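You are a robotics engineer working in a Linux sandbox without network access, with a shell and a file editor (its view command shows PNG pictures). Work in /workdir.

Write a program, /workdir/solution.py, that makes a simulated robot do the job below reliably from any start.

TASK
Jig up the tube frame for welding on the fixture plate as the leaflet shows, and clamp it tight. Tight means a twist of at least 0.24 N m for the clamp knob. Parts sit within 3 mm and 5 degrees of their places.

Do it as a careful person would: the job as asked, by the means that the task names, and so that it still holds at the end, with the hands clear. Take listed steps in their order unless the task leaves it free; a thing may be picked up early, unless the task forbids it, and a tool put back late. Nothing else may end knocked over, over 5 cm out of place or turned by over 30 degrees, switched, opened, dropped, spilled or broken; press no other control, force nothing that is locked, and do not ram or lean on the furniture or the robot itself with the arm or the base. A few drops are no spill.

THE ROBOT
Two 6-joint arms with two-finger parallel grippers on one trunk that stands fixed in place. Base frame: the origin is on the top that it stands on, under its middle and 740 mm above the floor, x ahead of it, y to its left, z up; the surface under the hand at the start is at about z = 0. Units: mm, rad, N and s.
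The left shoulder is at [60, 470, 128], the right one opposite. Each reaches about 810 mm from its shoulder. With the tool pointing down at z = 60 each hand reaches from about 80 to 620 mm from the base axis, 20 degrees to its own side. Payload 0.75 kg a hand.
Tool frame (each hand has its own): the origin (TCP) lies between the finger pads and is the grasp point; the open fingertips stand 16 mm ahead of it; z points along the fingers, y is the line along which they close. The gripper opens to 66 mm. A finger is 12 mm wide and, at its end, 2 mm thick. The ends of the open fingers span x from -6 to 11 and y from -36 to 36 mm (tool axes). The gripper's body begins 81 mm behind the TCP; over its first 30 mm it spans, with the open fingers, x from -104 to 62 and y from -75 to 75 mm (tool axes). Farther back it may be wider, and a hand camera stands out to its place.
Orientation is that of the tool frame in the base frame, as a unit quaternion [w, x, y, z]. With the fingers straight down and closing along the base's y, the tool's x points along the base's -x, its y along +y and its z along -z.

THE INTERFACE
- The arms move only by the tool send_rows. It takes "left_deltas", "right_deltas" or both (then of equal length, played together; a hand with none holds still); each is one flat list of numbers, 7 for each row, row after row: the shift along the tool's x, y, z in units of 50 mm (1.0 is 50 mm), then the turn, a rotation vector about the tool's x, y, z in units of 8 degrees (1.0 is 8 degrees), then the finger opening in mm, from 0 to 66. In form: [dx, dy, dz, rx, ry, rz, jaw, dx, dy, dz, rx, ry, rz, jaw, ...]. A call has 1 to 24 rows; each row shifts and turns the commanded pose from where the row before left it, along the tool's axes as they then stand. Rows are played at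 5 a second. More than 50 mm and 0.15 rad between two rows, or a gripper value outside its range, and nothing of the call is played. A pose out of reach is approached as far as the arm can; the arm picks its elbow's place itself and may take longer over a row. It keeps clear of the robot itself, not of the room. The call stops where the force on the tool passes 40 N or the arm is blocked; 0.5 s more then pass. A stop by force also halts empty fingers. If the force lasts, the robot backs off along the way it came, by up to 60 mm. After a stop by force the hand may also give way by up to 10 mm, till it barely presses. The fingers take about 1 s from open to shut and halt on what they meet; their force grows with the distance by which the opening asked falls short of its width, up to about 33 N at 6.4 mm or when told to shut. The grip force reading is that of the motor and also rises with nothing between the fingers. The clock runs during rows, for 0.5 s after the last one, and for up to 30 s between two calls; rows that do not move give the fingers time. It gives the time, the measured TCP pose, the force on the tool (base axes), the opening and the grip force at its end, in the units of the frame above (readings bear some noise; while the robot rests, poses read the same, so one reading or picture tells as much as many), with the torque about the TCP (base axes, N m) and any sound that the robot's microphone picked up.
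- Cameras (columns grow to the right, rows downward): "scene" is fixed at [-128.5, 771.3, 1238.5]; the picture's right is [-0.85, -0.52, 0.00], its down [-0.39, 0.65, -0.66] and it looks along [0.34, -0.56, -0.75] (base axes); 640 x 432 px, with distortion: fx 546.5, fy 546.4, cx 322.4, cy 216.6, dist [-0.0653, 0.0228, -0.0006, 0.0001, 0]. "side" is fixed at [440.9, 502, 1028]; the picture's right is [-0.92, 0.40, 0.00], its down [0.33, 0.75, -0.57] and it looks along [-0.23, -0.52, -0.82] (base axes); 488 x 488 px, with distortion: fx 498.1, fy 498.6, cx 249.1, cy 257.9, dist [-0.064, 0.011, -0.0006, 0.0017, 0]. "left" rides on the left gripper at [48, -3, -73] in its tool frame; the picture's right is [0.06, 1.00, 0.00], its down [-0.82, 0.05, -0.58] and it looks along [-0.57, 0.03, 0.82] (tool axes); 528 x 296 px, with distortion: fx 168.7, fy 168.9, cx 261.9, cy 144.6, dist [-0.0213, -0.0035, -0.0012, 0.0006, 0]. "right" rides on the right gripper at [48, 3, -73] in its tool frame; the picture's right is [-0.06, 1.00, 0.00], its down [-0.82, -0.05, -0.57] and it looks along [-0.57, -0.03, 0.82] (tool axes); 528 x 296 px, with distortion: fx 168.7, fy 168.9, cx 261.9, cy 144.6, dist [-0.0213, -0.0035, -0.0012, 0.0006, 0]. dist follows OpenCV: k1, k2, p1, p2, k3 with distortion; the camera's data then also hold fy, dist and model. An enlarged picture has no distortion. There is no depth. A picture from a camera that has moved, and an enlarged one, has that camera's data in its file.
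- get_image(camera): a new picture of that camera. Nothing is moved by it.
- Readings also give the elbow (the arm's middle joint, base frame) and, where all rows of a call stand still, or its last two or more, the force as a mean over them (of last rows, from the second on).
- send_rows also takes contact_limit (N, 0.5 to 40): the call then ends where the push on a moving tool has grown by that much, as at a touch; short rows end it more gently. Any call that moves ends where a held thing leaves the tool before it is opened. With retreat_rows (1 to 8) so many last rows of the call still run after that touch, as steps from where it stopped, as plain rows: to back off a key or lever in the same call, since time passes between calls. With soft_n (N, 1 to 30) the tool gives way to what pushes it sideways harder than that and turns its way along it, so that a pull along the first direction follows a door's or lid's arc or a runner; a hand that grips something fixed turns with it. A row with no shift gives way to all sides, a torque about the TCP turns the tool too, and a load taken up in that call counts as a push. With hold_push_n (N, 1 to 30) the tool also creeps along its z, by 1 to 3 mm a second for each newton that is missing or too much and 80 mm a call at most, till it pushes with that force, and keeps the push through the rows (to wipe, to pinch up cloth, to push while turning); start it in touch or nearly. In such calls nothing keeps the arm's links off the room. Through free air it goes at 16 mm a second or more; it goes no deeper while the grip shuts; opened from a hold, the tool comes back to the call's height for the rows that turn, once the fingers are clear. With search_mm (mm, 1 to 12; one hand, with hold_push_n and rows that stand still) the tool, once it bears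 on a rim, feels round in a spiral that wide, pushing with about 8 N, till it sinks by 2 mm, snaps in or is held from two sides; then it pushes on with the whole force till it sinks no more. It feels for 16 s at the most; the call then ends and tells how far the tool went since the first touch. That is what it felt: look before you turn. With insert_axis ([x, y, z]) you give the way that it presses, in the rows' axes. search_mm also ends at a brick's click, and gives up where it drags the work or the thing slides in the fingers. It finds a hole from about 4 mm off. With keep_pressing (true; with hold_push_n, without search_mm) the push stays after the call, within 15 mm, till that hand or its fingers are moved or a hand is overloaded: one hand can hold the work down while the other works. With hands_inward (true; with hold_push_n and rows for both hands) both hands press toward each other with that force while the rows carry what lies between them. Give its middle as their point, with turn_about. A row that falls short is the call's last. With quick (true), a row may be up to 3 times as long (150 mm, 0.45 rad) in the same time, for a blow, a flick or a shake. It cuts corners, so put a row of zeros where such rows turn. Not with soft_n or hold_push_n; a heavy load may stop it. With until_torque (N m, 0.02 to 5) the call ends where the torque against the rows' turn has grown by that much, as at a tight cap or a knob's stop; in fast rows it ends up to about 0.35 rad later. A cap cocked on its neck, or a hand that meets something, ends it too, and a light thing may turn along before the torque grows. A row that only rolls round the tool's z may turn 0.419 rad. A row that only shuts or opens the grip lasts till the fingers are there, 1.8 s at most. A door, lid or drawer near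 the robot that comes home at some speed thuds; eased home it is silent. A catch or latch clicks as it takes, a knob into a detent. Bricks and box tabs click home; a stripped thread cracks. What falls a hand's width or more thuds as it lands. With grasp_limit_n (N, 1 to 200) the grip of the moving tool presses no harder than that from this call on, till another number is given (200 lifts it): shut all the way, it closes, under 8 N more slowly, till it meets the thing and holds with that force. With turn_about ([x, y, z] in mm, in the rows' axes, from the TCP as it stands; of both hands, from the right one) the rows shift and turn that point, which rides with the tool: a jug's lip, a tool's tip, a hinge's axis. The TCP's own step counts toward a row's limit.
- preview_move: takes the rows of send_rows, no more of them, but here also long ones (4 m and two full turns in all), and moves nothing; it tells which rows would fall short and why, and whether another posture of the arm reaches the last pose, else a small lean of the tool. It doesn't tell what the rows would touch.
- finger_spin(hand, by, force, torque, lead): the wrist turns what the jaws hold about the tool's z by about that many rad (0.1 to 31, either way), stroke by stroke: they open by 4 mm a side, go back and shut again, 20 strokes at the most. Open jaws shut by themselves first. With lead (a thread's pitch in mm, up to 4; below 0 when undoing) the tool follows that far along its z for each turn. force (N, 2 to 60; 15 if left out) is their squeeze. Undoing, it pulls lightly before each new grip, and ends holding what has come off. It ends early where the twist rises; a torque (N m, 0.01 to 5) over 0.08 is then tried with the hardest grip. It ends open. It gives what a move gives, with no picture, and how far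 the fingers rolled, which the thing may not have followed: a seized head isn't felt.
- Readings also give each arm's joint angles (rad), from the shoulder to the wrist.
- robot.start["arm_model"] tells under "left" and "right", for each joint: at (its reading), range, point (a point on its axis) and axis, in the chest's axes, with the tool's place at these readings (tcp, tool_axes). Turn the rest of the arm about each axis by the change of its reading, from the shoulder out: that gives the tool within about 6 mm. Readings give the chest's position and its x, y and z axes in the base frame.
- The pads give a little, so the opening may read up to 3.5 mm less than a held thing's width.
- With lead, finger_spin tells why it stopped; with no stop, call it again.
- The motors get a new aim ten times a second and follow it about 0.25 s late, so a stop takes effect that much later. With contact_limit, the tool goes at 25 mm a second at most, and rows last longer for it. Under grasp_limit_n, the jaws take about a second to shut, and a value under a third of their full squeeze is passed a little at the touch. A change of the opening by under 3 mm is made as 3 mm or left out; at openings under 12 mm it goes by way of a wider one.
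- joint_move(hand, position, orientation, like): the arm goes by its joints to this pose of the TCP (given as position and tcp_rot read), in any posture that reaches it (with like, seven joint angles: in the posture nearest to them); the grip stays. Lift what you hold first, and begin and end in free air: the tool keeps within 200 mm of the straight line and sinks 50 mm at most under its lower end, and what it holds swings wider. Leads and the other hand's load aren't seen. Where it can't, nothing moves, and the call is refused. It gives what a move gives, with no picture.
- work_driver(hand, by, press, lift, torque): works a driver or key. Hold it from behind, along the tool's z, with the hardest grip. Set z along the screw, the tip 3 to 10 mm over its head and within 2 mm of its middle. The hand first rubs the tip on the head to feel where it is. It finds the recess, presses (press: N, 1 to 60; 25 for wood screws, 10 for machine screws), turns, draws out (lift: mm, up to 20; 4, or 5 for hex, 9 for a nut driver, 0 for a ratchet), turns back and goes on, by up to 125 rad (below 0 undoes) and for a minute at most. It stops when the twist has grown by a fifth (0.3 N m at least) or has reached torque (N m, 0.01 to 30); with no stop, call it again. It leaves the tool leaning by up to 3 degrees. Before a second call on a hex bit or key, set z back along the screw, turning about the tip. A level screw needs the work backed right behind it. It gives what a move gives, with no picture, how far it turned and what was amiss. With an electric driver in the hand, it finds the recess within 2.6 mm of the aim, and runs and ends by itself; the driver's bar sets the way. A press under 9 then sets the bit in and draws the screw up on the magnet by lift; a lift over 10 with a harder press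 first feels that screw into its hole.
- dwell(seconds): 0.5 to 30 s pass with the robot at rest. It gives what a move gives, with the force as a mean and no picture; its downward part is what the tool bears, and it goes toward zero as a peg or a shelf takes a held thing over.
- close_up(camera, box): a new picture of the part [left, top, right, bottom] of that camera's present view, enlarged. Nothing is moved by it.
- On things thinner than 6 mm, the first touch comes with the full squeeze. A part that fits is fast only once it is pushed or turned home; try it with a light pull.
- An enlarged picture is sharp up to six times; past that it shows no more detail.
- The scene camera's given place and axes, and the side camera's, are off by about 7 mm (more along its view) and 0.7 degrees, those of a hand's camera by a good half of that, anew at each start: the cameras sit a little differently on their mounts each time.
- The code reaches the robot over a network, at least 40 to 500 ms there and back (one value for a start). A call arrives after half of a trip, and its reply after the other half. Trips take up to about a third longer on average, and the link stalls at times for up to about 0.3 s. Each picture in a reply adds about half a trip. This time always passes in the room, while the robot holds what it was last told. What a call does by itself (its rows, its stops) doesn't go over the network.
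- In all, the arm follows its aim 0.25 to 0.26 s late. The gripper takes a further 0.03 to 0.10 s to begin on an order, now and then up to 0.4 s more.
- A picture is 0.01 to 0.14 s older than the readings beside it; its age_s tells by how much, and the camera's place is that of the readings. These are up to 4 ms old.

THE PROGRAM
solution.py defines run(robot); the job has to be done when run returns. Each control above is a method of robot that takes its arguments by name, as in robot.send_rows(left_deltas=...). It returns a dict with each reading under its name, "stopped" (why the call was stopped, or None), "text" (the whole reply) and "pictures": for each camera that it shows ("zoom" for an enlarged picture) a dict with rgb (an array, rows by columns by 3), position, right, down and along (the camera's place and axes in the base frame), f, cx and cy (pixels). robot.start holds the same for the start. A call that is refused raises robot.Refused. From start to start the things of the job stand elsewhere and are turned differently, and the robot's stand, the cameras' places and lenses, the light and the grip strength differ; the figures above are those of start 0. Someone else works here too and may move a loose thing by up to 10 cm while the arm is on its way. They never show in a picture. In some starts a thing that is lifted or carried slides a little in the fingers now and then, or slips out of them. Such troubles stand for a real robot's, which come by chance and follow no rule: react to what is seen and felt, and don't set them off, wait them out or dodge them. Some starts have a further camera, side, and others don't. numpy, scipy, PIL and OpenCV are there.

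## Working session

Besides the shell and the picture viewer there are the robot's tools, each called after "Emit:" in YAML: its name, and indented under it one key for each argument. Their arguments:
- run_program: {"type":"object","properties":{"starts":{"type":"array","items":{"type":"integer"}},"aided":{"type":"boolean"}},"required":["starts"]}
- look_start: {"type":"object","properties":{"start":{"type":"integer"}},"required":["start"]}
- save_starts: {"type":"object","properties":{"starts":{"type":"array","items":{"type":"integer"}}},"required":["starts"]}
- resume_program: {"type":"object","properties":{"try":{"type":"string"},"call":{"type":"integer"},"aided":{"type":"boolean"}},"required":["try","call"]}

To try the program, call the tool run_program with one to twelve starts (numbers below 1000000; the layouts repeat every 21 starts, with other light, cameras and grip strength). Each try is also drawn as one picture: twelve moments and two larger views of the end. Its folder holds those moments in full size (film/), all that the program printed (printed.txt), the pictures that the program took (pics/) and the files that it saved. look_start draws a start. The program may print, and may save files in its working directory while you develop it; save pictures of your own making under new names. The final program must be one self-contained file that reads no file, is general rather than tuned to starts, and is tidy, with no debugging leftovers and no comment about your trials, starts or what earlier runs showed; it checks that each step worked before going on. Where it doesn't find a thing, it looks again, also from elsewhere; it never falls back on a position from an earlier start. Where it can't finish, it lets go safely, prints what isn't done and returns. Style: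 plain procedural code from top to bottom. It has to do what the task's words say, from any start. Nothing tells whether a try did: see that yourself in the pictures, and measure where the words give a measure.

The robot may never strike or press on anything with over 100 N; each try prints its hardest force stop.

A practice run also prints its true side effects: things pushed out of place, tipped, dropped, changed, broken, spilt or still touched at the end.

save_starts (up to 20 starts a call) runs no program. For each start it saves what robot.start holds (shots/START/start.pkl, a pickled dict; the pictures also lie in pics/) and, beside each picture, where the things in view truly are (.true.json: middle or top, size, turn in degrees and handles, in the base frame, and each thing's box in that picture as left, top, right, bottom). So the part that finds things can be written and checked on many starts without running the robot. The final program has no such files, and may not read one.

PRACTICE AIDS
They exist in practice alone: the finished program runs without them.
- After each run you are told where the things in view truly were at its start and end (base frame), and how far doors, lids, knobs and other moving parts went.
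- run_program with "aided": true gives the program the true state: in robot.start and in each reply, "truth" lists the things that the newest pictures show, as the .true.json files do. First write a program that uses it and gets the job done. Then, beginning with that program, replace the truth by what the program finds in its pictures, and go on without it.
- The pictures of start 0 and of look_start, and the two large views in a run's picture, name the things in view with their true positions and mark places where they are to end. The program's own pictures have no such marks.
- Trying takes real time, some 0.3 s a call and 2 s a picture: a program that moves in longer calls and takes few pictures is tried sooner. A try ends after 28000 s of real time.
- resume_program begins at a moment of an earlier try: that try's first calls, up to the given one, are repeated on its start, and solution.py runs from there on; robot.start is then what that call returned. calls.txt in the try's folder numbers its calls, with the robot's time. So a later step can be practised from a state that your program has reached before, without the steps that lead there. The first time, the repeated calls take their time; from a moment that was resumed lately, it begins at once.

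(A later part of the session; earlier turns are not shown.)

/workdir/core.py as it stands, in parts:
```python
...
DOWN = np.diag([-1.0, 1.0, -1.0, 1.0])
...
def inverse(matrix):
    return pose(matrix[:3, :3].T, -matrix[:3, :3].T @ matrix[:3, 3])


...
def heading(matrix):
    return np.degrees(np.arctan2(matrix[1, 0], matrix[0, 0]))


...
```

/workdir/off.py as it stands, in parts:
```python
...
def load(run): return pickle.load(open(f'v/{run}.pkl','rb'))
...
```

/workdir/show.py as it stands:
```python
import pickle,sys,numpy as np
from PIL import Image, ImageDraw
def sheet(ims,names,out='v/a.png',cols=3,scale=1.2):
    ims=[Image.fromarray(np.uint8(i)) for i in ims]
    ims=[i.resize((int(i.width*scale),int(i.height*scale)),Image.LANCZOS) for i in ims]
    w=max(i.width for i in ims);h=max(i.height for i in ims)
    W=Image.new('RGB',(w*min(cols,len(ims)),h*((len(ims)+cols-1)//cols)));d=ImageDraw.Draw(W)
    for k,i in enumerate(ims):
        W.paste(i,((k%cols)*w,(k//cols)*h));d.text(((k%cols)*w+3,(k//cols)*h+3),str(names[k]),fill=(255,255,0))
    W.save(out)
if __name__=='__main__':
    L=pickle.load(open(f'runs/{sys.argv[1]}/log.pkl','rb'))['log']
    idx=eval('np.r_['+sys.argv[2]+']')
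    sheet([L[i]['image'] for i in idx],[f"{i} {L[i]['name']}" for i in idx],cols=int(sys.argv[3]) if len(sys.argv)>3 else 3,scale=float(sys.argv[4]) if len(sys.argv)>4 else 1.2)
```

```bash
cd /workdir && cat src/f_hand.py src/g_job.py dev_common.py exp6.py
```

```text
# ---------------------------------------------------------------- keeping clear

PAD = np.array([3.5, 0.0, 8.0])


def hand_points(gap):
    """Points on the outside of the gripper, in the tool's frame."""
    levels = [(-2 - 20 * share, 11 + 14 * share, 2 + 22 * share, 16 - 61 * share) for share in np.linspace(0, 1, 9)]
    finger = np.array([(x, gap / 2 + y, z) for back, front, thick, z in levels + [(-25, 29, 26, -62)]
                       for x in np.linspace(back, front, 4) for y in (0, thick)])
    body = np.array([(37, 30, -81), (-37, 30, -81), (20, 75, -81), (-20, 75, -81), (28, 52, -81), (-28, 52, -81),
                     (62, 12, -81), (55, 12, -62), (-70, 22, -95), (-104, 22, -95), (-104, 22, -150)])
    half = np.r_[finger, body]
    return np.r_[half, half * [1, -1, 1]]


def part_points(kind):
    """Points on the outside of a part, in its own frame."""
    length, width, _ = SIZES[kind]
    return np.array(list(itertools.product(np.linspace(-length, length, int(length / 6) + 1), (-width, 0, width),
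                                           (0, -HEIGHTS[kind]))))


def clearance(job, points, skip=None):
    """How far these points of the base frame stay from the bench, the wall and all known things."""
    least = min(points[:, 2].min() + 2, points[:, 1].min() - job.wall - 6)
    for other in job.loose + job.placed + [job.plate]:
        if other is not skip:
            local = carry(inverse(other.pose), points)
            for solid in SHAPES[other.kind].solids:
                least = min(least, (local @ solid[:, :3].T + solid[:, 3]).max(1).min())
    return least


def held_pose(arm):
    return where(arm) @ arm.grip


def travel(job, arm, goal, jaw=None):
    """Go to a pose by a way that is high enough for the hand and what it holds."""
    start = where(arm)
    points = hand_points(max(arm.gap, jaw or 0))
    if arm.held:
        points = np.r_[points, carry(arm.grip, part_points(arm.held.kind))]
    ends = start, goal
    for height in np.arange(min(start[2, 3], goal[2, 3]), 200, 10):
        raised = [shift(z=max(0, height - end[2, 3])) @ end for end in (start, goal)]
        if any(angles_for(arm, end) is None for end in raised):
            break
        ends = raised
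        swept = np.concatenate([carry(step, points) for step in steps_to(*ends, 15)])
        if clearance(job, swept[swept[:, 1] > job.wall + 30]) > 18:
            break
    corners = [end for end, own in zip(ends, (start, goal)) if end[2, 3] > own[2, 3] + 3]
    move(arm, *corners, goal, jaw=jaw, rest=2)


def take_turn(job, arm):
    """Send the other arm home, so that this one has the bench to itself."""
    other = job.left if arm is job.right else job.right
    if np.linalg.norm(miss(HOME[other.name], where(other))[:3]) > 30:
        move(other, shift(z=max(0, 150 - where(other)[2, 3])) @ where(other), HOME[other.name])


# ---------------------------------------------------------------- looking for parts

def survey(job, arm, point, yaw):
    goal = vantage(arm, point, yaw)
    if goal is not None:
        take_turn(job, arm)
        travel(job, arm, goal, OPEN)
        view = look(arm)
        if point[1] < -500:
            find_wall(job, view)
        note(job, view, np.array(point), 330)


def find(job, kind, near):
    """The loose part of this kind that is nearest to a point; where none is known, the bench is searched."""
    for name, point, yaw in [(None, None, None)] + sorted(STRIPS, key=lambda strip: np.hypot(*(strip[1] - near[:2]))):
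        if name:
            survey(job, getattr(job, name), point, yaw)
        parts = [part for part in job.loose if part.kind == kind]
        if parts:
            return min(parts, key=lambda part: np.linalg.norm(part.pose[:2, 3] - near[:2]) - 150 * part.score)
    raise Trouble("no %s was found" % kind)


def outline(kind, place):
    return carry(place, part_points(kind))


def examine(job, arm, part):
    """Look at a part from where the hand is and measure its pose. Gives whether it was there."""
    others = [other for other in job.loose if other is not part] + job.placed + [job.plate]
    wide = look(arm)
    found = spot(wide, part.kind, part.pose[:3, 3], 25, job.placed + [job.plate], part.pose[2, 3])
    if not found:
        job.loose = [other for other in job.loose if other is not part]
        note(job, wide, part.pose[:3, 3], 160)
        return False
    start = found[0].pose
    points = outline(part.kind, start)
    distances = np.linalg.norm(points - wide.pose[:3, 3], axis=1)
    views = [look_at(arm, points[distances < distances.min() + 45], 12)] + [wide] * (part.kind not in ROUND)
    yaws = {"stop": [0], "knob": range(0, 60, 6)}.get(part.kind, (-2, -1, 0, 1, 2))
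    steps = np.arange(-6, 6.1, 1.0)
    start = search_shift(views, part.kind, start, [shift(x, y) @ turn(z=yaw) for x in steps for y in steps
                                                   for yaw in yaws], others)
    fit = fit_pose(views, part.kind, start, np.array([3, 3, 0.3, 0.01, 0.01, 0.01 if part.kind == "stop" else 3]), others)
    part.pose, part.score = fit.pose, 1.0
    DEBUG("examine", part.kind, fit, views)
    return fit.share > 0.3


# ---------------------------------------------------------------- picking up

HEIGHTS = {"stop": 34, "fence": 27, "long tube": 25, "short tube": 25, "strap": 10, "knob": 68}

# How far under a part's top the middle of the pads goes, and the grips to try: place along the part and pitch.
DEPTHS = {"stop": 9.5, "fence": 3, "long tube": 7, "short tube": 1.5, "strap": 0.5, "knob": 7}
GRIPS = {"stop": [(0, 0), (0, 12), (0, 20)], "knob": [(0, -35), (0, 18), (0, 26)],
         "fence": [(10, 0), (0, 0), (16, 0), (-10, 0), (-16, 0), (10, 20), (0, -20)],
         "long tube": [(0, 0), (10, 0), (-10, 0), (0, 20), (0, -20), (22, 0), (-22, 0)],
         "short tube": [(18, 0), (8, 10), (0, 0), (-15, 0), (0, -20), (28, 0)],
         "strap": [(0, 0), (15, 0), (-15, 0), (0, 20), (0, -20), (35, 0), (-35, 0)]}


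def grasp_of(kind, offset, pitch):
    """The tool's pose in the part's frame."""
    lower = PAD[2] * (np.cos(np.radians(pitch)) - 1) + 7 * abs(np.sin(np.radians(pitch)))
    return hand_pose((-offset, 0, lower - DEPTHS[kind]), 0, pitch) @ shift(*-PAD)


def comfortable(arm, goal):
    return -goal[2, 2] > 0.5 and abs(heading(goal @ DOWN)) < 150 and all(
        angles_for(arm, shift(z=lift) @ goal) is not None for lift in (0, 70))


def plan_grasp(job, arm, part, goal):
    """Choose how to hold a part so that it can be both taken and set down at the goal.
    Gives the part's frame and the goal, each turned to suit, the grasp and the opening; or None."""
    width = 2 * SIZES[part.kind][1]
    if part.kind == "stop":
        turns = [90 + step - heading(part.pose) for step in (0, 30, -30, 60, -60, 90, -90, 180, -150, 150)]
    else:
        turns = range(0, 360, 60 if part.kind == "knob" else 180)
        turns = sorted(turns, key=lambda yaw: abs(wrap(heading(part.pose) + yaw - 30)))
    best, best_room = None, 0.5
    for (offset, pitch), yaw in itertools.product(GRIPS[part.kind], turns):
        frame, grasp = part.pose @ turn(z=yaw), grasp_of(part.kind, offset, pitch)
        rooms = [min(clearance(job, np.concatenate([carry(shift(z=lift) @ frame @ grasp, hand_points(width + spare))
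                                                    for lift in (0, 8)]), part), spare / 2 - 1.5, 4)
                 for spare in (20, 14, 10, 7)]
        if max(rooms) > best_room + 0.3 and comfortable(arm, frame @ grasp):
            ends = [goal @ turn(z=end) for end in range(0, 360, 30 if part.kind in ROUND else 180)]
            ends = [end for end in sorted(ends, key=lambda end: abs(heading(end) - 0.9 * heading(frame @ grasp @ DOWN)))]
            end = next((end for end in ends if comfortable(arm, end @ grasp)), None)
            if end is not None:
                best, best_room = (frame, end, grasp, width + (20, 14, 10, 7)[np.argmax(rooms)]), max(rooms)
        if best_room >= 4:
            break
    return best


def viewpoint(arm, kind, frame, grasp):
    """A pose above a grasp from which the camera sees the whole part."""
    for lift in (50, 35):
        goal = shift(z=lift + 0.25 * SIZES[kind][0]) @ frame @ grasp
        camera = carry(inverse(frame) @ goal, arm.mount[:3, 3])
        first_seen = camera[0] + camera[2] * np.tan(np.arcsin((frame[:3, 0] @ goal[:3, 2])) + np.radians(3))
        for share in (1, 0.5, 0):
            back = frame @ shift(x=share * min(0, -SIZES[kind][0] - 5 - first_seen)) @ inverse(frame) @ goal
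            if angles_for(arm, back) is not None:
                return back
    return shift(z=35) @ frame @ grasp


def pick_up(job, arm, part, goal):
    """Take a part so that it can be set down at the goal. Gives the goal, turned to suit the grip."""
    take_turn(job, arm)
    arm.trim = np.eye(4)
    for _ in range(3):
        plan = plan_grasp(job, arm, part, goal)
        if plan is None:
            raise Trouble("there is no room to take the " + part.kind)
        frame, _, grasp, opening = plan
        travel(job, arm, viewpoint(arm, part.kind, frame, grasp), max(opening, 44))
        if not examine(job, arm, part):
            raise Trouble("the %s is not where it was" % part.kind)
        plan = plan_grasp(job, arm, part, goal)
        if plan and np.abs(miss(plan[0] @ plan[2], frame @ grasp) * [1, 1, 1, 20, 20, 20]).max() < 25:
            break
    else:
        raise Trouble("the %s could not be measured" % part.kind)
    frame, goal, grasp, opening = plan
    above = shift(z=DEPTHS[part.kind] + 16) @ frame @ grasp
    move(arm, shift(z=8) @ above, jaw=opening, rest=0)
    move(arm, above, pace=12, rest=2)
    if np.linalg.norm(miss(above, where(arm))[:2]) > 1.3:
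        move(arm, shift(z=-4) @ above, pace=12, rest=2)
    move(arm, frame @ grasp, pace=8, rest=2, learn=False)
    short = -miss(frame @ grasp, where(arm))[2]
    if short > 4:
        raise Trouble("something is in the way of the fingers")
    if short > 1:
        move(arm, shift(z=-short) @ frame @ grasp, pace=8, rest=2, learn=False)
    before = miss(frame @ grasp, where(arm))
    play(arm, [arm.aim], jaw=0)
    if abs(arm.gap - 2 * SIZES[part.kind][1]) > 6:
        raise Trouble("the fingers missed the " + part.kind)
    job.loose = [other for other in job.loose if other is not part]
    arm.held, arm.grip = part, inverse(where(arm)) @ frame
    DEBUG("grasp", part.kind, before[:3], d6(inverse(inverse(grasp)) @ arm.grip), arm.gap)
    pitch = np.degrees(np.arctan2(-arm.grip[2, 0], arm.grip[0, 0]))
    arm.grip = shift(arm.grip[0, 3], 0, arm.grip[2, 3]) @ turn(y=pitch)
    feel_grip(job, arm, np.array([1, 1, 0.7, 0.3, 0.4, 0.3]))
    start = where(arm)
    move(arm, shift(z=LIFTS[part.kind]) @ start, pace=6, rest=0)
    return goal


LIFTS = {"stop": 20, "fence": 20, "long tube": 12, "short tube": 12, "strap": 12, "knob": 50}


def feel_grip(job, arm, spread):
    """Measure how the held part lies in the fingers."""
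    kind = arm.held.kind
    view = look_at(arm, outline(kind, held_pose(arm)))
    fit = fit_pose([view], kind, held_pose(arm), spread, (), (1.5, 1, 0.6, 0.4, 0.3))
    DEBUG("grip", kind, fit, [view], d6(inverse(held_pose(arm)) @ fit.pose))
    arm.grip = inverse(where(arm)) @ fit.pose


# ---------------------------------------------------------------- setting down

# How far above its seat a part first meets what guides it.
ENTRIES = {"stop": 14, "fence": 14, "long tube": 20, "short tube": 25, "strap": 0, "knob": 35}


def trim_to_plate(job, arm):
    """Correct what is left of the arm's error by the holes that the camera sees from here."""
    view = look(arm, (80, 0, 448, 206))
    others = job.placed + job.loose + ([thing(arm.held.kind, held_pose(arm))] if arm.held else [])
    fit = fit_pose([view], "plate", job.plate.pose, np.array([1, 1, 0.7, 0.15, 0.15, 0.2]), others, (2, 1.5, 1, 0.7, 0.5))
    DEBUG("trim", "plate", fit, [view], d6(inverse(job.plate.pose) @ fit.pose))
    if fit.count > 25 and fit.share > 0.6:
        arm.trim = job.plate.pose @ inverse(fit.pose) @ arm.trim


def off_seat(arm, goal):
    """How far the ends of the held part's underside are from their places, in the goal's frame."""
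    kind = arm.held.kind
    ends = np.array([(side * SIZES[kind][0] * (kind not in ROUND), 0, -HEIGHTS[kind]) for side in (-1, 1)])
    return carry(inverse(goal) @ held_pose(arm), ends) - ends


def lower(arm, goal, height, **options):
    """Bring the held part to a height above its seat. Gives how far it stays above that."""
    move(arm, goal @ shift(z=height) @ inverse(arm.grip), rest=2, **options)
    DEBUG("lower", arm.held.kind, height, off_seat(arm, goal).ravel(), arm.force[2])
    return off_seat(arm, goal)[:, 2].mean() - height


def wiggle(arm, goal, height):
    """Stir the held part under a light push. Gives how far it then stays above the height."""
    middle = arm.aim
    pivot = shift(*held_pose(arm)[:3, 3])
    twist = 0 if arm.held.kind in ROUND else 0.6
    play(arm, [shift(radius * np.cos(k * np.pi / 3), radius * np.sin(k * np.pi / 3))
               @ pivot @ turn(z=twist * np.sin(k * np.pi / 2)) @ inverse(pivot) @ middle
               for radius in (2, 3.5) for k in range(6)] + [middle] * 2)
    DEBUG("wiggle", arm.held.kind, height, off_seat(arm, goal).ravel(), arm.force[2])
    return off_seat(arm, goal)[:, 2].mean() - height


def seat(job, arm, goal):
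    """Carry the held part to its place on the plate and push it home."""
    kind, entry = arm.held.kind, ENTRIES[arm.held.kind]
    travel(job, arm, goal @ shift(z=entry + 30) @ inverse(arm.grip))
    for aside in ((0, 0), (0, 0), (0.9, 0), (-0.9, 0), (0, 0.9), (0, -0.9), (1.8, 0), (-1.8, 0)):
        lower(arm, goal, entry + 11, pace=15)
        feel_grip(job, arm, np.array([1.5, 0.5, 1, 0.2, 1.0, 0.2]))
        trim_to_plate(job, arm)
        target = goal @ shift(*aside)
        for _ in range(4):
            lower(arm, target, entry + 2.5, pace=5)
            if np.hypot(*off_seat(arm, target)[:, :2].T).max() < (1.3 if kind in TUBES else 0.9):
                break
            lower(arm, target, entry + 11, pace=15)
        stages = [height for height in (entry - 5, entry - 12, entry - 20) if height > 1] + [-3]
        if all(lower(arm, target, height, pace=4, learn=False) < max(2.5, 2 - height)
               or wiggle(arm, target, height) < max(2.5, 2 - height) for height in stages):
            return
    raise Trouble("the %s does not go into its place" % kind)


def let_go(arm, spare=12):
    """Take the push off, open the fingers and draw them up."""
    kind, arm.held = arm.held.kind, None
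    start = where(arm)
    move(arm, start, rest=0)
    play(arm, [arm.aim], jaw=2 * SIZES[kind][1] + spare)
    move(arm, shift(z=DEPTHS[kind] + 16) @ start, pace=8, rest=0)


def sits(job, arm, kind, goal, grasp):
    """Whether a part is seen to lie in its place."""
    arm.trim = np.eye(4)
    move(arm, viewpoint(arm, kind, goal, grasp), jaw=max(arm.jaw, 44), rest=2)
    view = look_at(arm, outline(kind, goal), 12)
    fit = fit_pose([view], kind, goal, np.array([2, 2, 0.5, 0.1, 0.1, 0.01 if kind == "stop" else 2]), job.placed)
    DEBUG("sits", kind, fit, [view], d6(inverse(goal) @ fit.pose))
    return True


# ---------------------------------------------------------------- the job

# The leaflet's steps: each part with the place of its top on the plate and its turn.
STEPS = ([("stop", x, y, 20, 0) for x, y in ((100, 75), (-100, 75), (-50, 25), (50, -25), (100, -75), (-100, -75))]
         + [("fence", 0, y, 13, 0) for y in (125, -125)]
         + [("long tube", x, 0, 25, 90) for x in (75, -75)]
         + [("short tube", 0, y, 25, 0) for y in (-100, 0, 100)]
         + [("strap", 0, y, 35, 0) for y in (75, -75)]
         + [("knob", 0, y, 68, 0) for y in (75, -75)])


def free_spot(job, part):
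    """A clear place on the bench that both arms reach."""
    places = [shift(x, y, HEIGHTS[part.kind]) for y in range(-10, 61, 10) for x in range(190, 331, 20)]
    points = part_points(part.kind)
    for place in sorted(places, key=lambda place: -min(
            clearance(job, carry(place, points[points[:, 2] == 0]) + [0, 0, -15], part) , 30)
            + 0.02 * np.hypot(place[0, 3] - 260, 3 * place[1, 3])):
        if all(comfortable(arm, place @ grasp_of(part.kind, 18, 0)) for arm in (job.left, job.right)):
            return place
    raise Trouble("there is no free place to hand the %s over" % part.kind)


def hand_over(job, part):
    """The left arm lays a part down where the right one reaches it."""
    arm = job.left
    goal = pick_up(job, arm, part, free_spot(job, part))
    travel(job, arm, goal @ shift(z=25) @ inverse(arm.grip))
    lower(arm, goal, 4, pace=10)
    lower(arm, goal, -3, pace=4, learn=False)
    part.pose = shift(*held_pose(arm)[:2, 3], HEIGHTS[part.kind]) @ turn(z=heading(held_pose(arm)))
    let_go(arm)
    job.loose.append(part)


def back_off(job):
    """Let go of whatever is held and lift both hands."""
    for arm in (job.right, job.left):
        arm.held = None
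        if where(arm)[2, 3] < 140:
            play(arm, [arm.aim], jaw=min(OPEN, arm.gap + 10) if arm.gap > 5 else 0)
            move(arm, shift(z=30) @ where(arm), pace=10)


def put_in_place(job, kind, goal):
    arm, near = job.right, goal[:3, 3]
    for _ in range(6):
        try:
            part = find(job, kind, near)
            near = part.pose[:3, 3]
            if plan_grasp(job, arm, part, goal) is None:
                hand_over(job, part)
            end = pick_up(job, arm, part, goal)
            seat(job, arm, end)
            grasp = inverse(arm.grip)
            DEBUG("seated", kind, d6(inverse(end) @ held_pose(arm)))
            let_go(arm)
            if sits(job, arm, kind, end, grasp):
                job.placed.append(thing(kind, end))
                return
        except Trouble as trouble:
            print("%s: %s" % (kind, trouble))
            back_off(job)
    raise Trouble("the %s could not be put in place" % kind)


def set_up(robot):
    job = SimpleNamespace(left=make_arm(robot, "left"), right=make_arm(robot, "right"), placed=[], loose=[], wall=-700)
    take_turn(job, job.right)
    job.plate = find_plate(job.right)
    for arm in (job.right, job.left):
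        take_turn(job, arm)
        calibrate(arm, job.plate)
        for name, point, yaw in STRIPS[:6]:
            if name == arm.name:
                survey(job, arm, point, yaw)
    return job


import pickle, time
np.set_printoptions(suppress=True, linewidth=200, precision=2)
LOG = []; CALLS = []; TAG = ['']
def d6(T): return six_of(T)*[1,1,1,57.3,57.3,57.3]
KIND={'round stop':'stop','fence bar':'fence','clamp strap':'strap','clamp knob':'knob','long tube':'long tube','short tube':'short tube'}
def truth_things(T):
    T=T['things'] if isinstance(T,dict) else T
    return [thing(KIND[t['name']],shift(*t['centre'][:2],t['foot_top_z'][1])@turn(z=t['yaw']+(90 if t['name']=='fence bar' else 0))) for t in T if t['name'] in KIND]
def keep(name, view, **k):
    d = dict(vars(view)); d['image'] = np.round(view.image**(1/2.2)*255).astype(np.uint8); d.update(k); d['name'] = name; d['call']=len(CALLS)
    LOG.append(d)
_play, _look = play, look
def play(arm, aims, jaw=None, **o):
    r = _play(arm, aims, jaw, **o)
    CALLS.append(dict(tag=TAG[0], arm=arm.name, aim=aims[-1], n=len(aims), angles=arm.angles, true=where(arm), o=o, lag=arm.lag.copy(), r={k: v for k, v in r.items() if k not in ('pictures', 'truth')}))
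    if r['stopped']: print('STOPPED', TAG[0], r['stopped'])
    return r
def look(arm, box=None):
    v = _look(arm, box); keep(TAG[0], v, arm=arm.name, tool=where(arm)); return v
EXTRA = {}
def run(robot):
    try:
        experiment(robot)
    except Exception as e:
        import traceback; print('CRASH', traceback.format_exc()[-700:])
    finally:
        pickle.dump({'log': LOG, 'extra': robot.start, 'calls': CALLS, 'more': EXTRA}, open('log.pkl', 'wb'))
VERB = {'examine','grasp','grip','trim','lower','wiggle','seated','sits'}
NOTES = []
def DEBUG(tag, kind, *a):
    s = ''
    for x in a:
        if isinstance(x, SimpleNamespace): s += ' sh%.2f n%d' % (x.share, x.count); LOG[-1].setdefault('fits', []).append((kind, x.pose))
        elif isinstance(x, list): s += ' #%d' % (len(LOG) - 1)
        elif isinstance(x, np.ndarray): s += ' [' + ' '.join('%.1f' % e for e in x) + ']'
        else: s += ' %.1f' % x if isinstance(x, float) else ' %s' % x
    NOTES.append('%d %s %s%s' % (len(CALLS), tag, kind, s))
    open('notes.txt', 'a').write(NOTES[-1] + '\n')
def experiment(robot):
    job=set_up(robot);EXTRA.update(plate=job.plate.pose,right=job.right.calibration,left=job.left.calibration)
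    print(job.wall,[p.kind[:3] for p in job.loose])
    for kind,x,y,z,yaw in STEPS[:-1]:
        TAG[0]=kind;put_in_place(job,kind,job.plate.pose@shift(x,y,z)@turn(z=yaw))
```

Emit:
run_program:
  starts: [6]

```text
start 6: the program ran to its end; ended at 589 s after 416 calls; force stops 0; side effects: none; picture: runs/011_start6/film.png
truly, at the start (base frame, mm): round stop middle [424.0, -433.0, 23.0], turned -90.0 degrees; round stop middle [424.0, -490.0, 23.0], turned -90.0 degrees; round stop middle [424.0, -547.0, 23.0], turned -90.0 degrees; round stop middle [479.0, -433.0, 23.0], turned -90.0 degrees; round stop middle [479.0, -490.0, 23.0], turned -90.0 degrees; round stop middle [479.0, -547.0, 23.0], turned -90.0 degrees; fence bar middle [304.0, -434.0, 20.0], turned -90.0 degrees; fence bar middle [304.0, -491.0, 20.0], turned -90.0 degrees; long tube middle [309.0, 0.0, 13.0], turned -4.0 degrees; long tube middle [309.0, 54.0, 13.0], turned 0.0 degrees; short tube middle [228.0, 104.0, 13.0], turned -4.0 degrees; short tube middle [421.0, 134.0, 13.0], turned -2.0 degrees; short tube middle [160.0, 172.0, 13.0], turned 1.0 degrees; clamp strap middle [452.0, -44.0, 5.0], turned -89.0 degrees; clamp strap middle [471.0, -238.0, 5.0], turned -79.0 degrees; clamp knob middle [259.0, -554.0, 41.0], turned -90.0 degrees
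truly, at the end (base frame, mm): round stop middle [400.0, -125.0, 35.0], turned -101.0 degrees; round stop middle [200.0, -125.0, 35.0], turned -89.0 degrees; round stop middle [400.0, -275.0, 35.0], turned -91.0 degrees; round stop middle [250.0, -175.0, 35.0], turned -90.0 degrees; round stop middle [350.0, -225.0, 35.0], turned -88.0 degrees; round stop middle [200.0, -275.0, 35.0], turned -89.0 degrees; fence bar middle [300.0, -75.0, 32.0], turned -90.0 degrees; fence bar middle [300.0, -325.0, 32.0], turned -90.0 degrees; long tube middle [376.0, -201.0, 45.0], turned -90.0 degrees; long tube middle [226.0, -199.0, 45.0], turned 90.0 degrees; short tube middle [228.0, 104.0, 13.0], turned -4.0 degrees; short tube middle [421.0, 134.0, 13.0], turned -2.0 degrees; short tube middle [160.0, 172.0, 13.0], turned 1.0 degrees; clamp strap middle [452.0, -44.0, 5.0], turned -89.0 degrees; clamp strap middle [471.0, -238.0, 5.0], turned -79.0 degrees; clamp knob middle [259.0, -554.0, 41.0], turned -90.0 degrees
-586.0 ['sho', 'lon', 'lon', 'sto', 'sho', 'sho', 'sto', 'fen', 'sto', 'fen', 'sto', 'sto', 'kno', 'sto', 'str', 'str', 'kno', 'sho']
short tube: stopped in row 7 (right hand): the arm was blocked (upper arm on something outside); the commanded pose is now the measured one
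CRASH              ~~~~~~~~~~~~^^^^^^^^^^^^^^^^^^^^^^^^^^^^^^^^^^^^^^^^^^^^^^^^^^
  File "solution.py", line 1153, in put_in_place
    back_off(job)
    ~~~~~~~~^^^^^
  File "solution.py", line 1132, in back_off
    move(arm, shift(z=30) @ where(arm), pace=10)
    ~~~~^^^^^^^^^^^^^^^^^^^^^^^^^^^^^^^^^^^^^^^^
  File "solution.py", line 220, in move
    reply = play(arm, aims[1:] + aims[-1:] * rest, jaw)
  File "solution.py", line 1183, in play
    r = _play(arm, aims, jaw, **o)
  File "solution.py", line 193, in play
    raise Trouble(reply["stopped"])
<run_path>.Trouble: stopped in row 6 (right hand): the arm was blocked (upper arm on something outside); the commanded pose is now the measured one
```

View /workdir/runs/011_start6/film.png

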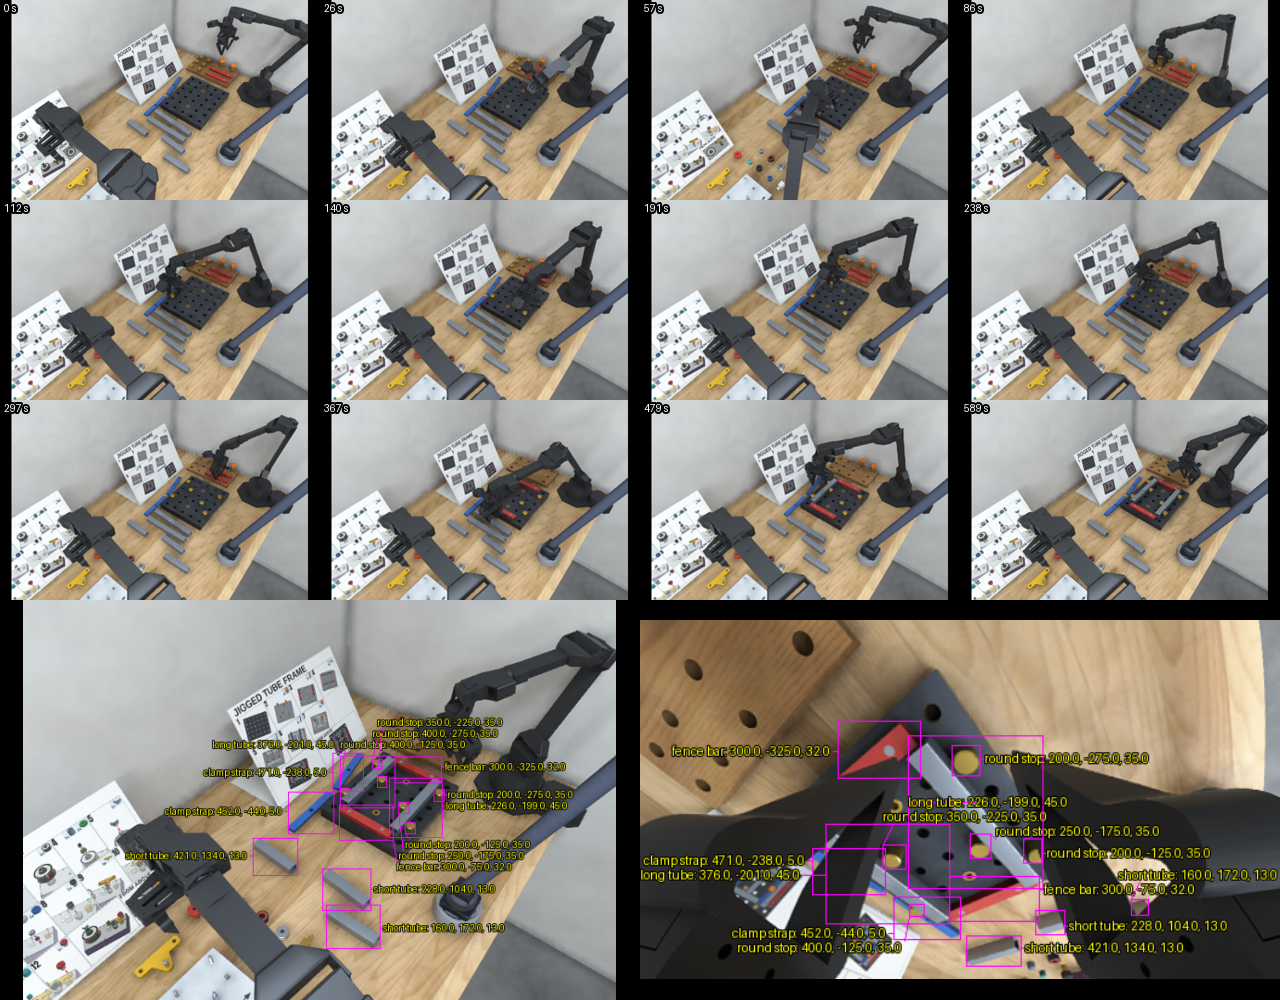

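```bash
cd /workdir && cat runs/011_start6/notes.txt | cut -c1-110 | head -150; tail -8 runs/011_start6/calls.txt | cut -c1-250
```

```text
24 examine stop sh0.83 n85 #21
30 grasp stop [-1.1 -0.5 0.5] [0.0 0.7 1.8 0.1 -0.1 -0.3] 22.9
30 grip stop sh0.84 n58 #22 [-0.4 1.2 0.1 0.0 0.3 -0.0]
33 lower stop 25 [0.4 -1.3 24.6 0.4 -1.3 24.6] 2.8
33 grip stop sh0.89 n62 #23 [-0.5 -0.2 0.4 0.0 0.1 -0.0]
33 trim plate sh0.95 n92 #24 [-0.1 -0.1 0.2 0.0 -0.0 0.0]
34 lower stop 16.5 [0.0 -1.6 17.6 0.0 -1.6 17.6] 2.4
35 lower stop 25 [-1.7 0.9 17.7 -1.7 0.9 17.7] -5.2
36 lower stop 16.5 [-0.2 0.4 15.9 -0.2 0.4 15.9] 0.8
37 lower stop 9 [-0.6 0.3 10.5 -0.6 0.3 10.5] 3.1
38 lower stop 2 [-0.6 0.1 2.3 -0.6 0.1 2.3] 2.9
39 lower stop -3 [0.0 -0.1 -0.2 0.0 -0.1 -0.2] 9.6
39 seated stop [0.1 -0.1 -0.2 0.1 0.1 -0.0]
43 sits stop sh0.95 n96 #25 [0.3 0.1 -0.1 -0.0 0.0 0.0]
44 examine stop sh0.89 n91 #27
49 grasp stop [-0.5 -1.6 -0.3] [-1.6 0.4 0.5 0.3 0.3 0.4] 22.9
49 grip stop sh0.94 n67 #28 [-0.4 1.1 0.1 0.1 0.1 0.0]
52 lower stop 25 [-1.0 0.3 24.7 -1.0 0.3 24.7] 2.7
52 grip stop sh0.86 n61 #29 [-0.0 -0.3 -0.1 0.0 0.1 0.0]
52 trim plate sh0.97 n106 #30 [-0.1 -0.1 -0.0 0.0 0.0 0.0]
53 lower stop 16.5 [-0.1 0.4 15.5 -0.1 0.4 15.5] 3.3
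54 lower stop 9 [0.1 0.0 8.9 0.1 0.0 8.9] 3.1
55 lower stop 2 [-0.4 0.1 2.8 -0.4 0.1 2.8] 3.7
56 lower stop -3 [-0.5 -0.0 -0.2 -0.5 -0.0 -0.2] 16.0
56 seated stop [-0.4 0.0 -0.2 -0.1 0.2 -0.1]
60 sits stop sh0.91 n92 #31 [-0.1 0.1 -0.1 0.0 -0.0 0.0]
61 examine stop sh0.83 n84 #33
66 grasp stop [-0.6 0.4 0.5] [0.1 0.5 0.9 0.2 -0.0 -0.3] 22.9
66 grip stop sh0.90 n61 #34 [-0.1 0.8 0.1 0.1 0.1 0.0]
69 lower stop 25 [1.1 -0.5 26.0 1.1 -0.5 26.0] 2.5
69 grip stop sh0.87 n59 #35 [0.1 0.5 0.1 0.0 0.1 -0.0]
69 trim plate sh0.98 n160 #36 [-0.4 0.1 -0.0 0.0 -0.0 0.0]
70 lower stop 16.5 [0.3 -1.3 16.7 0.3 -1.3 16.7] 3.7
71 lower stop 25 [-1.4 0.6 19.6 -1.4 0.6 19.6] -6.9
72 lower stop 16.5 [0.2 -0.4 17.5 0.2 -0.4 17.5] 2.0
73 lower stop 9 [0.3 -0.5 12.4 0.3 -0.5 12.4] 13.5
74 wiggle stop 9 [-0.4 0.1 5.1 -0.4 0.1 5.1] -1.6
75 lower stop 2 [-0.7 -0.5 1.7 -0.7 -0.5 1.7] 2.6
76 lower stop -3 [0.3 -0.3 0.1 0.3 -0.3 0.1] 14.1
76 seated stop [0.3 -0.1 0.1 -0.2 0.1 0.2]
80 sits stop sh0.90 n91 #37 [0.2 -0.1 -0.1 0.0 -0.0 0.0]
81 examine stop sh0.91 n93 #39
86 grasp stop [-1.0 -1.8 -0.8] [-2.7 0.3 0.5 0.1 0.7 0.2] 22.9
86 grip stop sh0.85 n60 #40 [-0.3 1.0 0.3 -0.0 0.1 0.0]
89 lower stop 25 [1.4 1.0 25.6 1.4 1.0 25.6] 2.3
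89 grip stop sh0.89 n64 #41 [0.2 -0.1 -0.3 0.0 0.1 -0.0]
89 trim plate sh0.97 n146 #42 [-0.1 -0.1 -0.1 0.0 -0.0 0.0]
90 lower stop 16.5 [0.6 -1.5 17.3 0.6 -1.5 17.3] 2.4
91 lower stop 25 [-1.4 2.3 18.1 -1.4 2.3 18.1] -6.7
92 lower stop 16.5 [0.7 -0.7 15.9 0.7 -0.7 15.9] -0.6
93 lower stop 25 [-0.6 1.8 20.5 -0.6 1.8 20.5] -7.0
94 lower stop 16.5 [-0.3 -0.8 16.4 -0.3 -0.8 16.4] 3.2
95 lower stop 9 [0.1 -0.3 9.7 0.1 -0.3 9.7] 2.8
96 lower stop 2 [-0.5 0.1 3.0 -0.5 0.1 3.0] 1.9
97 lower stop -3 [0.0 -0.4 -0.1 0.0 -0.4 -0.1] 11.2
97 seated stop [-0.0 -0.1 -0.1 -0.3 -0.1 0.0]
101 sits stop sh0.89 n90 #43 [0.4 -0.0 -0.2 -0.0 -0.0 0.0]
102 examine stop sh0.85 n83 #45
108 grasp stop [-1.0 0.1 -1.4] [0.1 1.3 -1.4 -0.0 -0.0 -0.2] 22.9
108 grip stop sh0.91 n51 #46 [0.2 0.9 0.3 -0.0 0.0 -0.0]
111 lower stop 25 [-0.2 -0.7 24.9 -0.2 -0.7 24.9] 3.3
111 grip stop sh0.91 n51 #47 [-0.2 0.2 0.3 0.0 0.0 -0.0]
111 trim plate sh0.97 n106 #48 [-0.3 -0.0 0.0 0.0 0.0 0.0]
112 lower stop 16.5 [0.2 1.2 16.4 0.2 1.2 16.4] 2.1
113 lower stop 25 [0.3 1.1 20.9 0.3 1.1 20.9] -5.5
114 lower stop 16.5 [-0.9 -1.1 18.2 -0.9 -1.1 18.2] -0.2
115 lower stop 25 [0.7 0.9 21.9 0.7 0.9 21.9] -6.5
116 lower stop 16.5 [-0.7 0.0 17.1 -0.7 0.0 17.1] -0.2
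117 lower stop 9 [-0.2 0.3 8.7 -0.2 0.3 8.7] 4.0
118 lower stop 2 [-0.5 0.2 1.0 -0.5 0.2 1.0] 2.6
119 lower stop -3 [-0.3 0.1 -0.1 -0.3 0.1 -0.1] 14.8
119 seated stop [-0.2 0.1 -0.1 -0.1 0.1 0.1]
123 sits stop sh0.89 n85 #49 [-0.4 0.5 -0.2 -0.0 0.0 0.0]
124 examine stop sh0.84 n81 #51
130 grasp stop [-0.8 -0.3 0.4] [0.7 0.8 1.2 0.3 -0.1 0.0] 22.9
130 grip stop sh0.94 n72 #52 [0.1 1.1 0.6 0.1 0.1 0.0]
133 lower stop 25 [1.7 -2.8 26.3 1.7 -2.8 26.3] 4.0
133 grip stop sh0.94 n72 #53 [-0.2 0.1 -0.2 -0.0 -0.1 -0.0]
133 trim plate sh0.95 n126 #54 [-0.2 -0.1 -0.0 0.0 -0.0 0.0]
134 lower stop 16.5 [2.0 -2.3 17.3 2.0 -2.3 17.3] 3.2
135 lower stop 25 [-0.3 0.1 22.0 -0.3 0.1 22.0] -7.1
136 lower stop 16.5 [0.8 -1.3 17.2 0.8 -1.3 17.2] 2.2
137 lower stop 25 [-0.3 0.3 22.3 -0.3 0.3 22.3] -7.5
138 lower stop 16.5 [0.7 -0.6 17.0 0.7 -0.6 17.0] 3.7
139 lower stop 25 [-0.3 0.1 23.3 -0.3 0.1 23.3] -7.0
140 lower stop 16.5 [0.8 -0.9 16.9 0.8 -0.9 16.9] 2.7
141 lower stop 25 [0.2 -0.1 24.6 0.2 -0.1 24.6] -6.6
142 lower stop 9 [0.6 -0.6 12.3 0.6 -0.6 12.3] 15.6
143 wiggle stop 9 [-0.5 0.3 5.7 -0.5 0.3 5.7] -0.1
144 lower stop 2 [-0.1 -0.3 2.2 -0.1 -0.3 2.2] 2.9
145 lower stop -3 [0.1 -0.3 -0.3 0.1 -0.3 -0.3] 15.5
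145 seated stop [0.1 -0.2 -0.3 -0.1 -0.1 -0.1]
149 sits stop sh0.85 n82 #55 [0.2 -0.2 -0.2 0.0 0.0 0.0]
150 examine fence sh0.95 n282 #57
155 grasp fence [-1.3 -0.2 0.5] [-0.8 -0.5 1.3 -0.2 0.1 -0.1] 23.7
155 grip fence sh0.76 n99 #58 [-0.2 0.3 -0.1 -0.0 0.0 -0.1]
158 lower fence 25 [0.7 0.2 21.9 0.7 1.1 22.4] 2.1
158 grip fence sh0.75 n99 #59 [-0.1 0.0 0.1 -0.0 0.0 -0.2]
158 trim plate sh0.97 n62 #60 [-0.0 0.1 -0.1 -0.0 -0.0 -0.0]
159 lower fence 16.5 [2.5 0.1 16.8 2.5 0.1 17.6] 2.4
160 lower fence 25 [-1.1 -1.6 19.6 -1.1 -1.7 18.5] -5.8
161 lower fence 16.5 [1.7 -0.7 17.1 1.7 -0.1 18.1] -0.2
162 lower fence 25 [0.6 -3.0 19.3 0.6 -2.9 18.9] -7.4
163 lower fence 16.5 [1.4 0.5 18.4 1.4 0.7 18.8] 1.4
164 lower fence 25 [-0.3 -0.0 22.7 -0.3 0.1 21.9] -6.2
165 lower fence 16.5 [1.4 0.2 17.7 1.4 0.1 18.0] 2.1
166 lower fence 25 [0.2 -0.5 20.8 0.2 -0.4 20.3] -6.1
167 lower fence 9 [-0.3 -0.2 7.1 -0.3 0.1 7.4] 1.9
168 lower fence 2 [0.1 -0.0 1.4 0.1 -0.1 1.6] 2.2
169 lower fence -3 [-0.2 -0.1 -0.2 -0.2 -0.1 -0.2] 9.2
169 seated fence [-0.2 -0.2 -0.2 0.2 0.0 0.0]
173 sits fence sh0.99 n179 #61 [-0.0 -0.1 -0.2 0.0 -0.0 0.1]
174 examine fence sh0.96 n284 #63
180 grasp fence [-0.5 -0.6 0.1] [-0.4 -0.1 0.7 -0.1 0.4 0.3] 23.7
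180 grip fence sh0.76 n99 #64 [-0.4 0.4 -0.1 0.0 0.0 0.1]
183 lower fence 25 [-0.9 -1.7 25.9 -0.9 -1.9 25.8] 3.3
183 grip fence sh0.86 n113 #65 [0.6 -0.3 -0.7 0.0 -0.6 0.0]
183 trim plate sh1.00 n74 #66 [-0.0 -0.2 -0.2 -0.0 -0.0 -0.0]
184 lower fence 16.5 [0.5 -0.4 16.5 0.5 0.4 16.8] 2.5
185 lower fence 9 [0.9 0.5 11.1 0.9 -0.1 12.1] 12.5
186 wiggle fence 9 [0.0 -0.3 6.6 0.0 -0.2 6.2] -1.1
187 lower fence 2 [0.5 -0.5 0.8 0.5 -0.2 1.0] 3.0
188 lower fence -3 [0.3 -0.3 -1.4 0.3 -0.2 -1.1] 13.9
188 seated fence [0.3 -0.2 -1.3 -0.1 -0.1 0.0]
192 sits fence sh0.97 n175 #67 [0.5 -0.3 -0.5 0.0 0.0 -0.0]
193 examine long tube sh0.95 n259 #69
198 grasp long tube [-0.7 0.7 0.6] [0.0 0.5 1.6 0.1 -0.0 0.0] 24.4
198 grip long tube sh0.78 n80 #70 [-0.1 0.3 0.1 0.0 -0.0 -0.0]
201 lower long tube 31 [0.3 0.5 31.7 0.3 -0.5 32.5] 2.5
201 grip long tube sh0.94 n95 #71 [-0.3 -0.9 -0.2 -0.0 -0.5 -0.2]
201 trim plate sh0.97 n90 #72 [-0.0 -0.2 0.2 0.0 -0.0 -0.0]
202 lower long tube 22.5 [-1.1 -0.0 22.9 -1.1 -0.4 23.3] 2.1
203 lower long tube 15 [-1.5 0.9 19.5 -1.5 0.3 18.7] 8.2
204 wiggle long tube 15 [3.0 -0.8 10.1 2.9 -1.1 11.8] -2.9
205 lower long tube 8 [-0.3 -0.1 6.9 -0.3 -0.7 6.7] 2.1
206 lower long tube -3 [-1.5 1.0 7.3 -1.5 1.2 4.3] 19.5
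207 wiggle long tube -3 [-1.7 1.2 7.8 -1.7 1.8 3.8] 12.8
208 lower long tube 31 [1.7 -1.3 26.0 1.7 -1.9 28.7] -8.5
208 grip long tube sh0.47 n47 #73 [0.0 0.2 0.0 0.0 -0.8 0.3]
208 trim plate sh0.97 n87 #74 [-0.0 -0.3 -0.1 0.0 -0.0 0.0]
209 lower long tube 22.5 [-1.0 -0.3 22.0 -1.0 0.1 21.3] -2.3
210 lower long tube 15 [-0.8 0.0 16.1 -0.8 0.3 15.5] 1.8
211 lower long tube 8 [-0.4 -0.2 8.8 -0.4 -0.0 8.4] 1.6
212 lower long tube -3 [-1.3 0.9 6.4 -1.3 1.1 4.8] 19.9
213 wiggle long tube -3 [-1.5 1.3 7.2 -1.5 1.0 3.9] 16.9
214 lower long tube 31 [1.1 -1.4 30.8 1.1 -0.8 30.7] -8.1
214 grip long tube sh0.48 n48 #75 [-0.0 0.2 0.1 0.0 -0.7 0.3]
214 trim plate sh0.96 n88 #76 [0.1 0.2 0.1 0.0 -0.0 -0.0]
215 lower long tube 22.5 [0.9 0.7 24.0 0.9 0.5 24.2] 1.0
216 lower long tube 15 [0.5 -0.4 15.3 0.5 0.3 15.5] 1.9
409 579.8 s send_rows
410 580.8 s send_rows
411 582.2 s send_rows
412 583.8 s send_rows
413 583.9 s close_up
414 585.9 s send_rows
415 586.9 s send_rows
416 588.9 s send_rows
```

```bash
cd /workdir && cat runs/011_start6/notes.txt | cut -c1-100 | tail -n +151 | grep -v "lower long tube \(31\|22.5\|15\|8\) " | grep -v "^[0-9]* trim" | head -90; python3 - <<'E'
import pickle,numpy as np
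np.set_printoptions(suppress=True,precision=2,linewidth=200)
d=pickle.load(open('runs/011_start6/log.pkl','rb'))
for c in d['calls'][-6:]:
    r=c['r'];print(c['n'],r['right_position'],r['right_elbow'],c['angles'],r['right_force'])
E
```

```text
218 lower long tube -3 [-0.1 1.0 5.5 -0.1 1.6 5.0] 20.7
219 wiggle long tube -3 [-0.5 1.0 6.5 -0.5 1.9 4.1] 14.4
220 grip long tube sh0.46 n46 #77 [0.0 -0.0 0.1 -0.0 -0.2 0.1]
224 lower long tube -3 [-0.2 1.0 5.9 -0.2 1.0 4.6] 19.1
225 wiggle long tube -3 [-0.8 1.1 7.1 -0.9 1.2 3.1] 11.1
226 grip long tube sh0.49 n49 #79 [-0.0 -0.1 -0.0 -0.0 -0.1 0.1]
230 wiggle long tube 8 [-0.8 1.6 17.6 -0.8 1.3 13.9] 11.6
231 grip long tube sh0.88 n89 #81 [-0.5 -0.3 0.5 -0.0 0.0 -0.5]
234 wiggle long tube 15 [4.4 1.0 7.5 4.4 0.1 9.5] -2.6
236 lower long tube -3 [-0.2 2.1 6.0 -0.2 2.5 4.3] 20.3
237 wiggle long tube -3 [-0.4 2.2 6.2 -0.4 2.3 3.6] 17.6
238 grip long tube sh0.46 n46 #83 [-0.0 0.1 0.0 0.0 -0.8 0.3]
242 lower long tube -3 [-1.4 1.3 5.6 -1.4 1.5 4.5] 18.8
243 wiggle long tube -3 [-2.2 1.5 6.5 -2.2 2.0 3.1] 13.9
244 grip long tube sh0.47 n47 #85 [0.0 0.2 0.3 0.0 -0.3 0.1]
248 lower long tube -3 [-0.5 1.9 -1.0 -0.5 0.9 -1.2] 6.7
248 seated long tube [-2.3 1.3 -1.1 0.3 0.1 -0.2]
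252 sits long tube sh0.98 n177 #87 [1.0 0.7 0.1 -0.0 0.0 -0.5]
253 examine long tube sh0.97 n271 #89
259 grasp long tube [-0.9 -1.7 -0.1] [-0.9 -1.3 0.1 -0.3 0.1 0.1] 24.4
259 grip long tube sh0.88 n96 #90 [-0.1 -0.1 0.1 -0.0 -0.1 -0.2]
262 grip long tube sh0.87 n97 #91 [0.4 1.0 -0.9 0.0 -1.1 0.1]
266 lower long tube -3 [2.4 -0.6 3.3 2.4 -1.7 6.4] 24.1
267 wiggle long tube -3 [2.7 -0.7 2.5 2.7 -1.5 6.8] 16.2
268 grip long tube sh0.74 n82 #93 [-0.0 -0.0 1.1 -0.0 -0.8 -0.2]
274 lower long tube -3 [1.1 -0.4 4.0 1.1 -1.6 6.4] 25.3
275 wiggle long tube -3 [1.6 -0.7 3.0 1.5 -1.7 7.6] 19.2
276 grip long tube sh0.56 n62 #95 [-0.0 -0.1 0.4 -0.0 -0.3 0.0]
280 lower long tube -3 [1.4 -1.1 4.4 1.4 -1.8 6.3] 23.7
281 wiggle long tube -3 [1.8 -1.6 3.2 1.7 -1.6 7.4] 17.1
282 grip long tube sh0.71 n77 #97 [-0.0 -0.1 0.7 -0.0 -0.9 -0.0]
288 lower long tube -3 [0.9 -0.4 4.9 0.9 -1.2 5.9] 27.0
289 wiggle long tube -3 [1.9 -1.2 2.5 1.8 -1.2 7.6] 15.0
290 grip long tube sh0.71 n77 #99 [-0.0 0.1 0.6 -0.0 -0.5 -0.0]
296 lower long tube -3 [0.5 -0.5 3.7 0.5 -1.6 5.9] 25.8
297 wiggle long tube -3 [0.8 -0.6 3.0 0.7 -1.3 6.7] 19.0
298 grip long tube sh0.72 n79 #101 [-0.0 -0.1 0.9 -0.0 -0.7 -0.0]
304 lower long tube -3 [-0.4 0.0 -0.4 -0.4 -0.1 -0.5] 17.0
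304 seated long tube [-0.4 -1.0 -0.5 0.0 0.0 -0.0]
308 sits long tube sh0.97 n175 #103 [0.9 -0.3 -0.1 0.0 -0.0 0.4]
6 [229.6, -206.2, 56.5] [99.8, -400.1, 422.9] [ 1.05  0.07  2.09 -0.09  1.06 -0.5 ] [0.5, 2.4, 17.0]
1 [229.6, -206.4, 56.5] [99.8, -400.1, 422.9] [ 1.05  0.07  2.09 -0.09  1.06 -0.5 ] [-0.8, 0.8, -4.2]
1 [229.6, -206.5, 56.6] [99.8, -400.1, 422.9] [ 1.05  0.07  2.09 -0.09  1.06 -0.5 ] [0.7, 1.3, -2.1]
4 [229.7, -206.6, 79.9] [93.9, -411.0, 425.9] [ 1.05  0.03  2.06 -0.09  1.14 -0.5 ] [0.1, -0.6, -5.4]
5 [231.6, -271.4, 136.2] [55.1, -476.2, 434.1] [ 0.93 -0.22  2.13 -0.1   1.3  -0.63] [3.9, 6.2, -1.1]
1 [193.5, -309.8, 124.7] [27.0, -515.0, 428.8] [ 0.94 -0.38  2.31 -0.07  1.3  -0.02] [-1.7, -3.6, -3.1]
```

```bash
cd /workdir && python3 - <<'E'
import pickle,numpy as np
from core import *
np.set_printoptions(suppress=True,precision=2,linewidth=200)
d=pickle.load(open('runs/011_start6/log.pkl','rb'))
P=d['more']['plate']
for k in (204,205,206,211,247,265,266,303):
    c=d['calls'][k];T=inverse(P)@c['true'];print(k,T[:3,3],heading(T@DOWN),T[:3,2],c['r']['right_force'],c['r']['right_moment'],c['r']['right_finger_gap'])
E
ls runs/011_start6/film; python3 show.py 011_start6 71,73,75,85,87,91,93,103 4 1 2>&1 | tail -2
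```

```text
204 [75.25 -3.5  31.26] -89.97084554525765 [-0.    0.01 -1.  ] [3.8, 1.5, 2.1] [-0.24, 0.09, 0.01] 24.4
205 [76.45 -2.63 30.22] -89.75849902683908 [ 0.01  0.02 -1.  ] [0.5, 1.9, 19.5] [-0.16, 0.57, -0.13] 24.4
206 [76.83 -2.54 30.15] -89.68872337635634 [ 0.01  0.03 -1.  ] [-6.1, -3.8, 12.8] [0.35, -0.01, -0.06] 24.4
211 [76.3  -2.67 29.93] -90.02552913410622 [ 0.01  0.03 -1.  ] [-0.5, 1.3, 19.9] [-0.31, 0.3, -0.01] 24.4
247 [76.62 -2.   22.11] -90.73747684390447 [ 0.01  0.06 -1.  ] [2.2, -0.6, 6.7] [-0.04, 0.28, 0.04] 24.4
265 [-73.14  -3.89  31.56] 89.80523320732742 [ 0.01 -0.   -1.  ] [-1.3, -0.8, 24.1] [-0.41, 0.36, -0.05] 24.4
266 [-73.29  -3.71  31.37] 89.87880386684844 [ 0.01  0.   -1.  ] [-3.7, -5.2, 16.2] [0.08, 0.12, -0.06] 24.4
303 [-73.2   -6.28  22.95] 90.33342193081504 [-0.   -0.08 -1.  ] [0.5, 2.4, 17.0] [-0.46, 0.14, 0.05] 24.4
00_0s.png
01_26s.png
02_57s.png
03_86s.png
04_112s.png
05_140s.png
06_191s.png
07_238s.png
08_297s.png
09_367s.png
10_479s.png
11_589s.png
```

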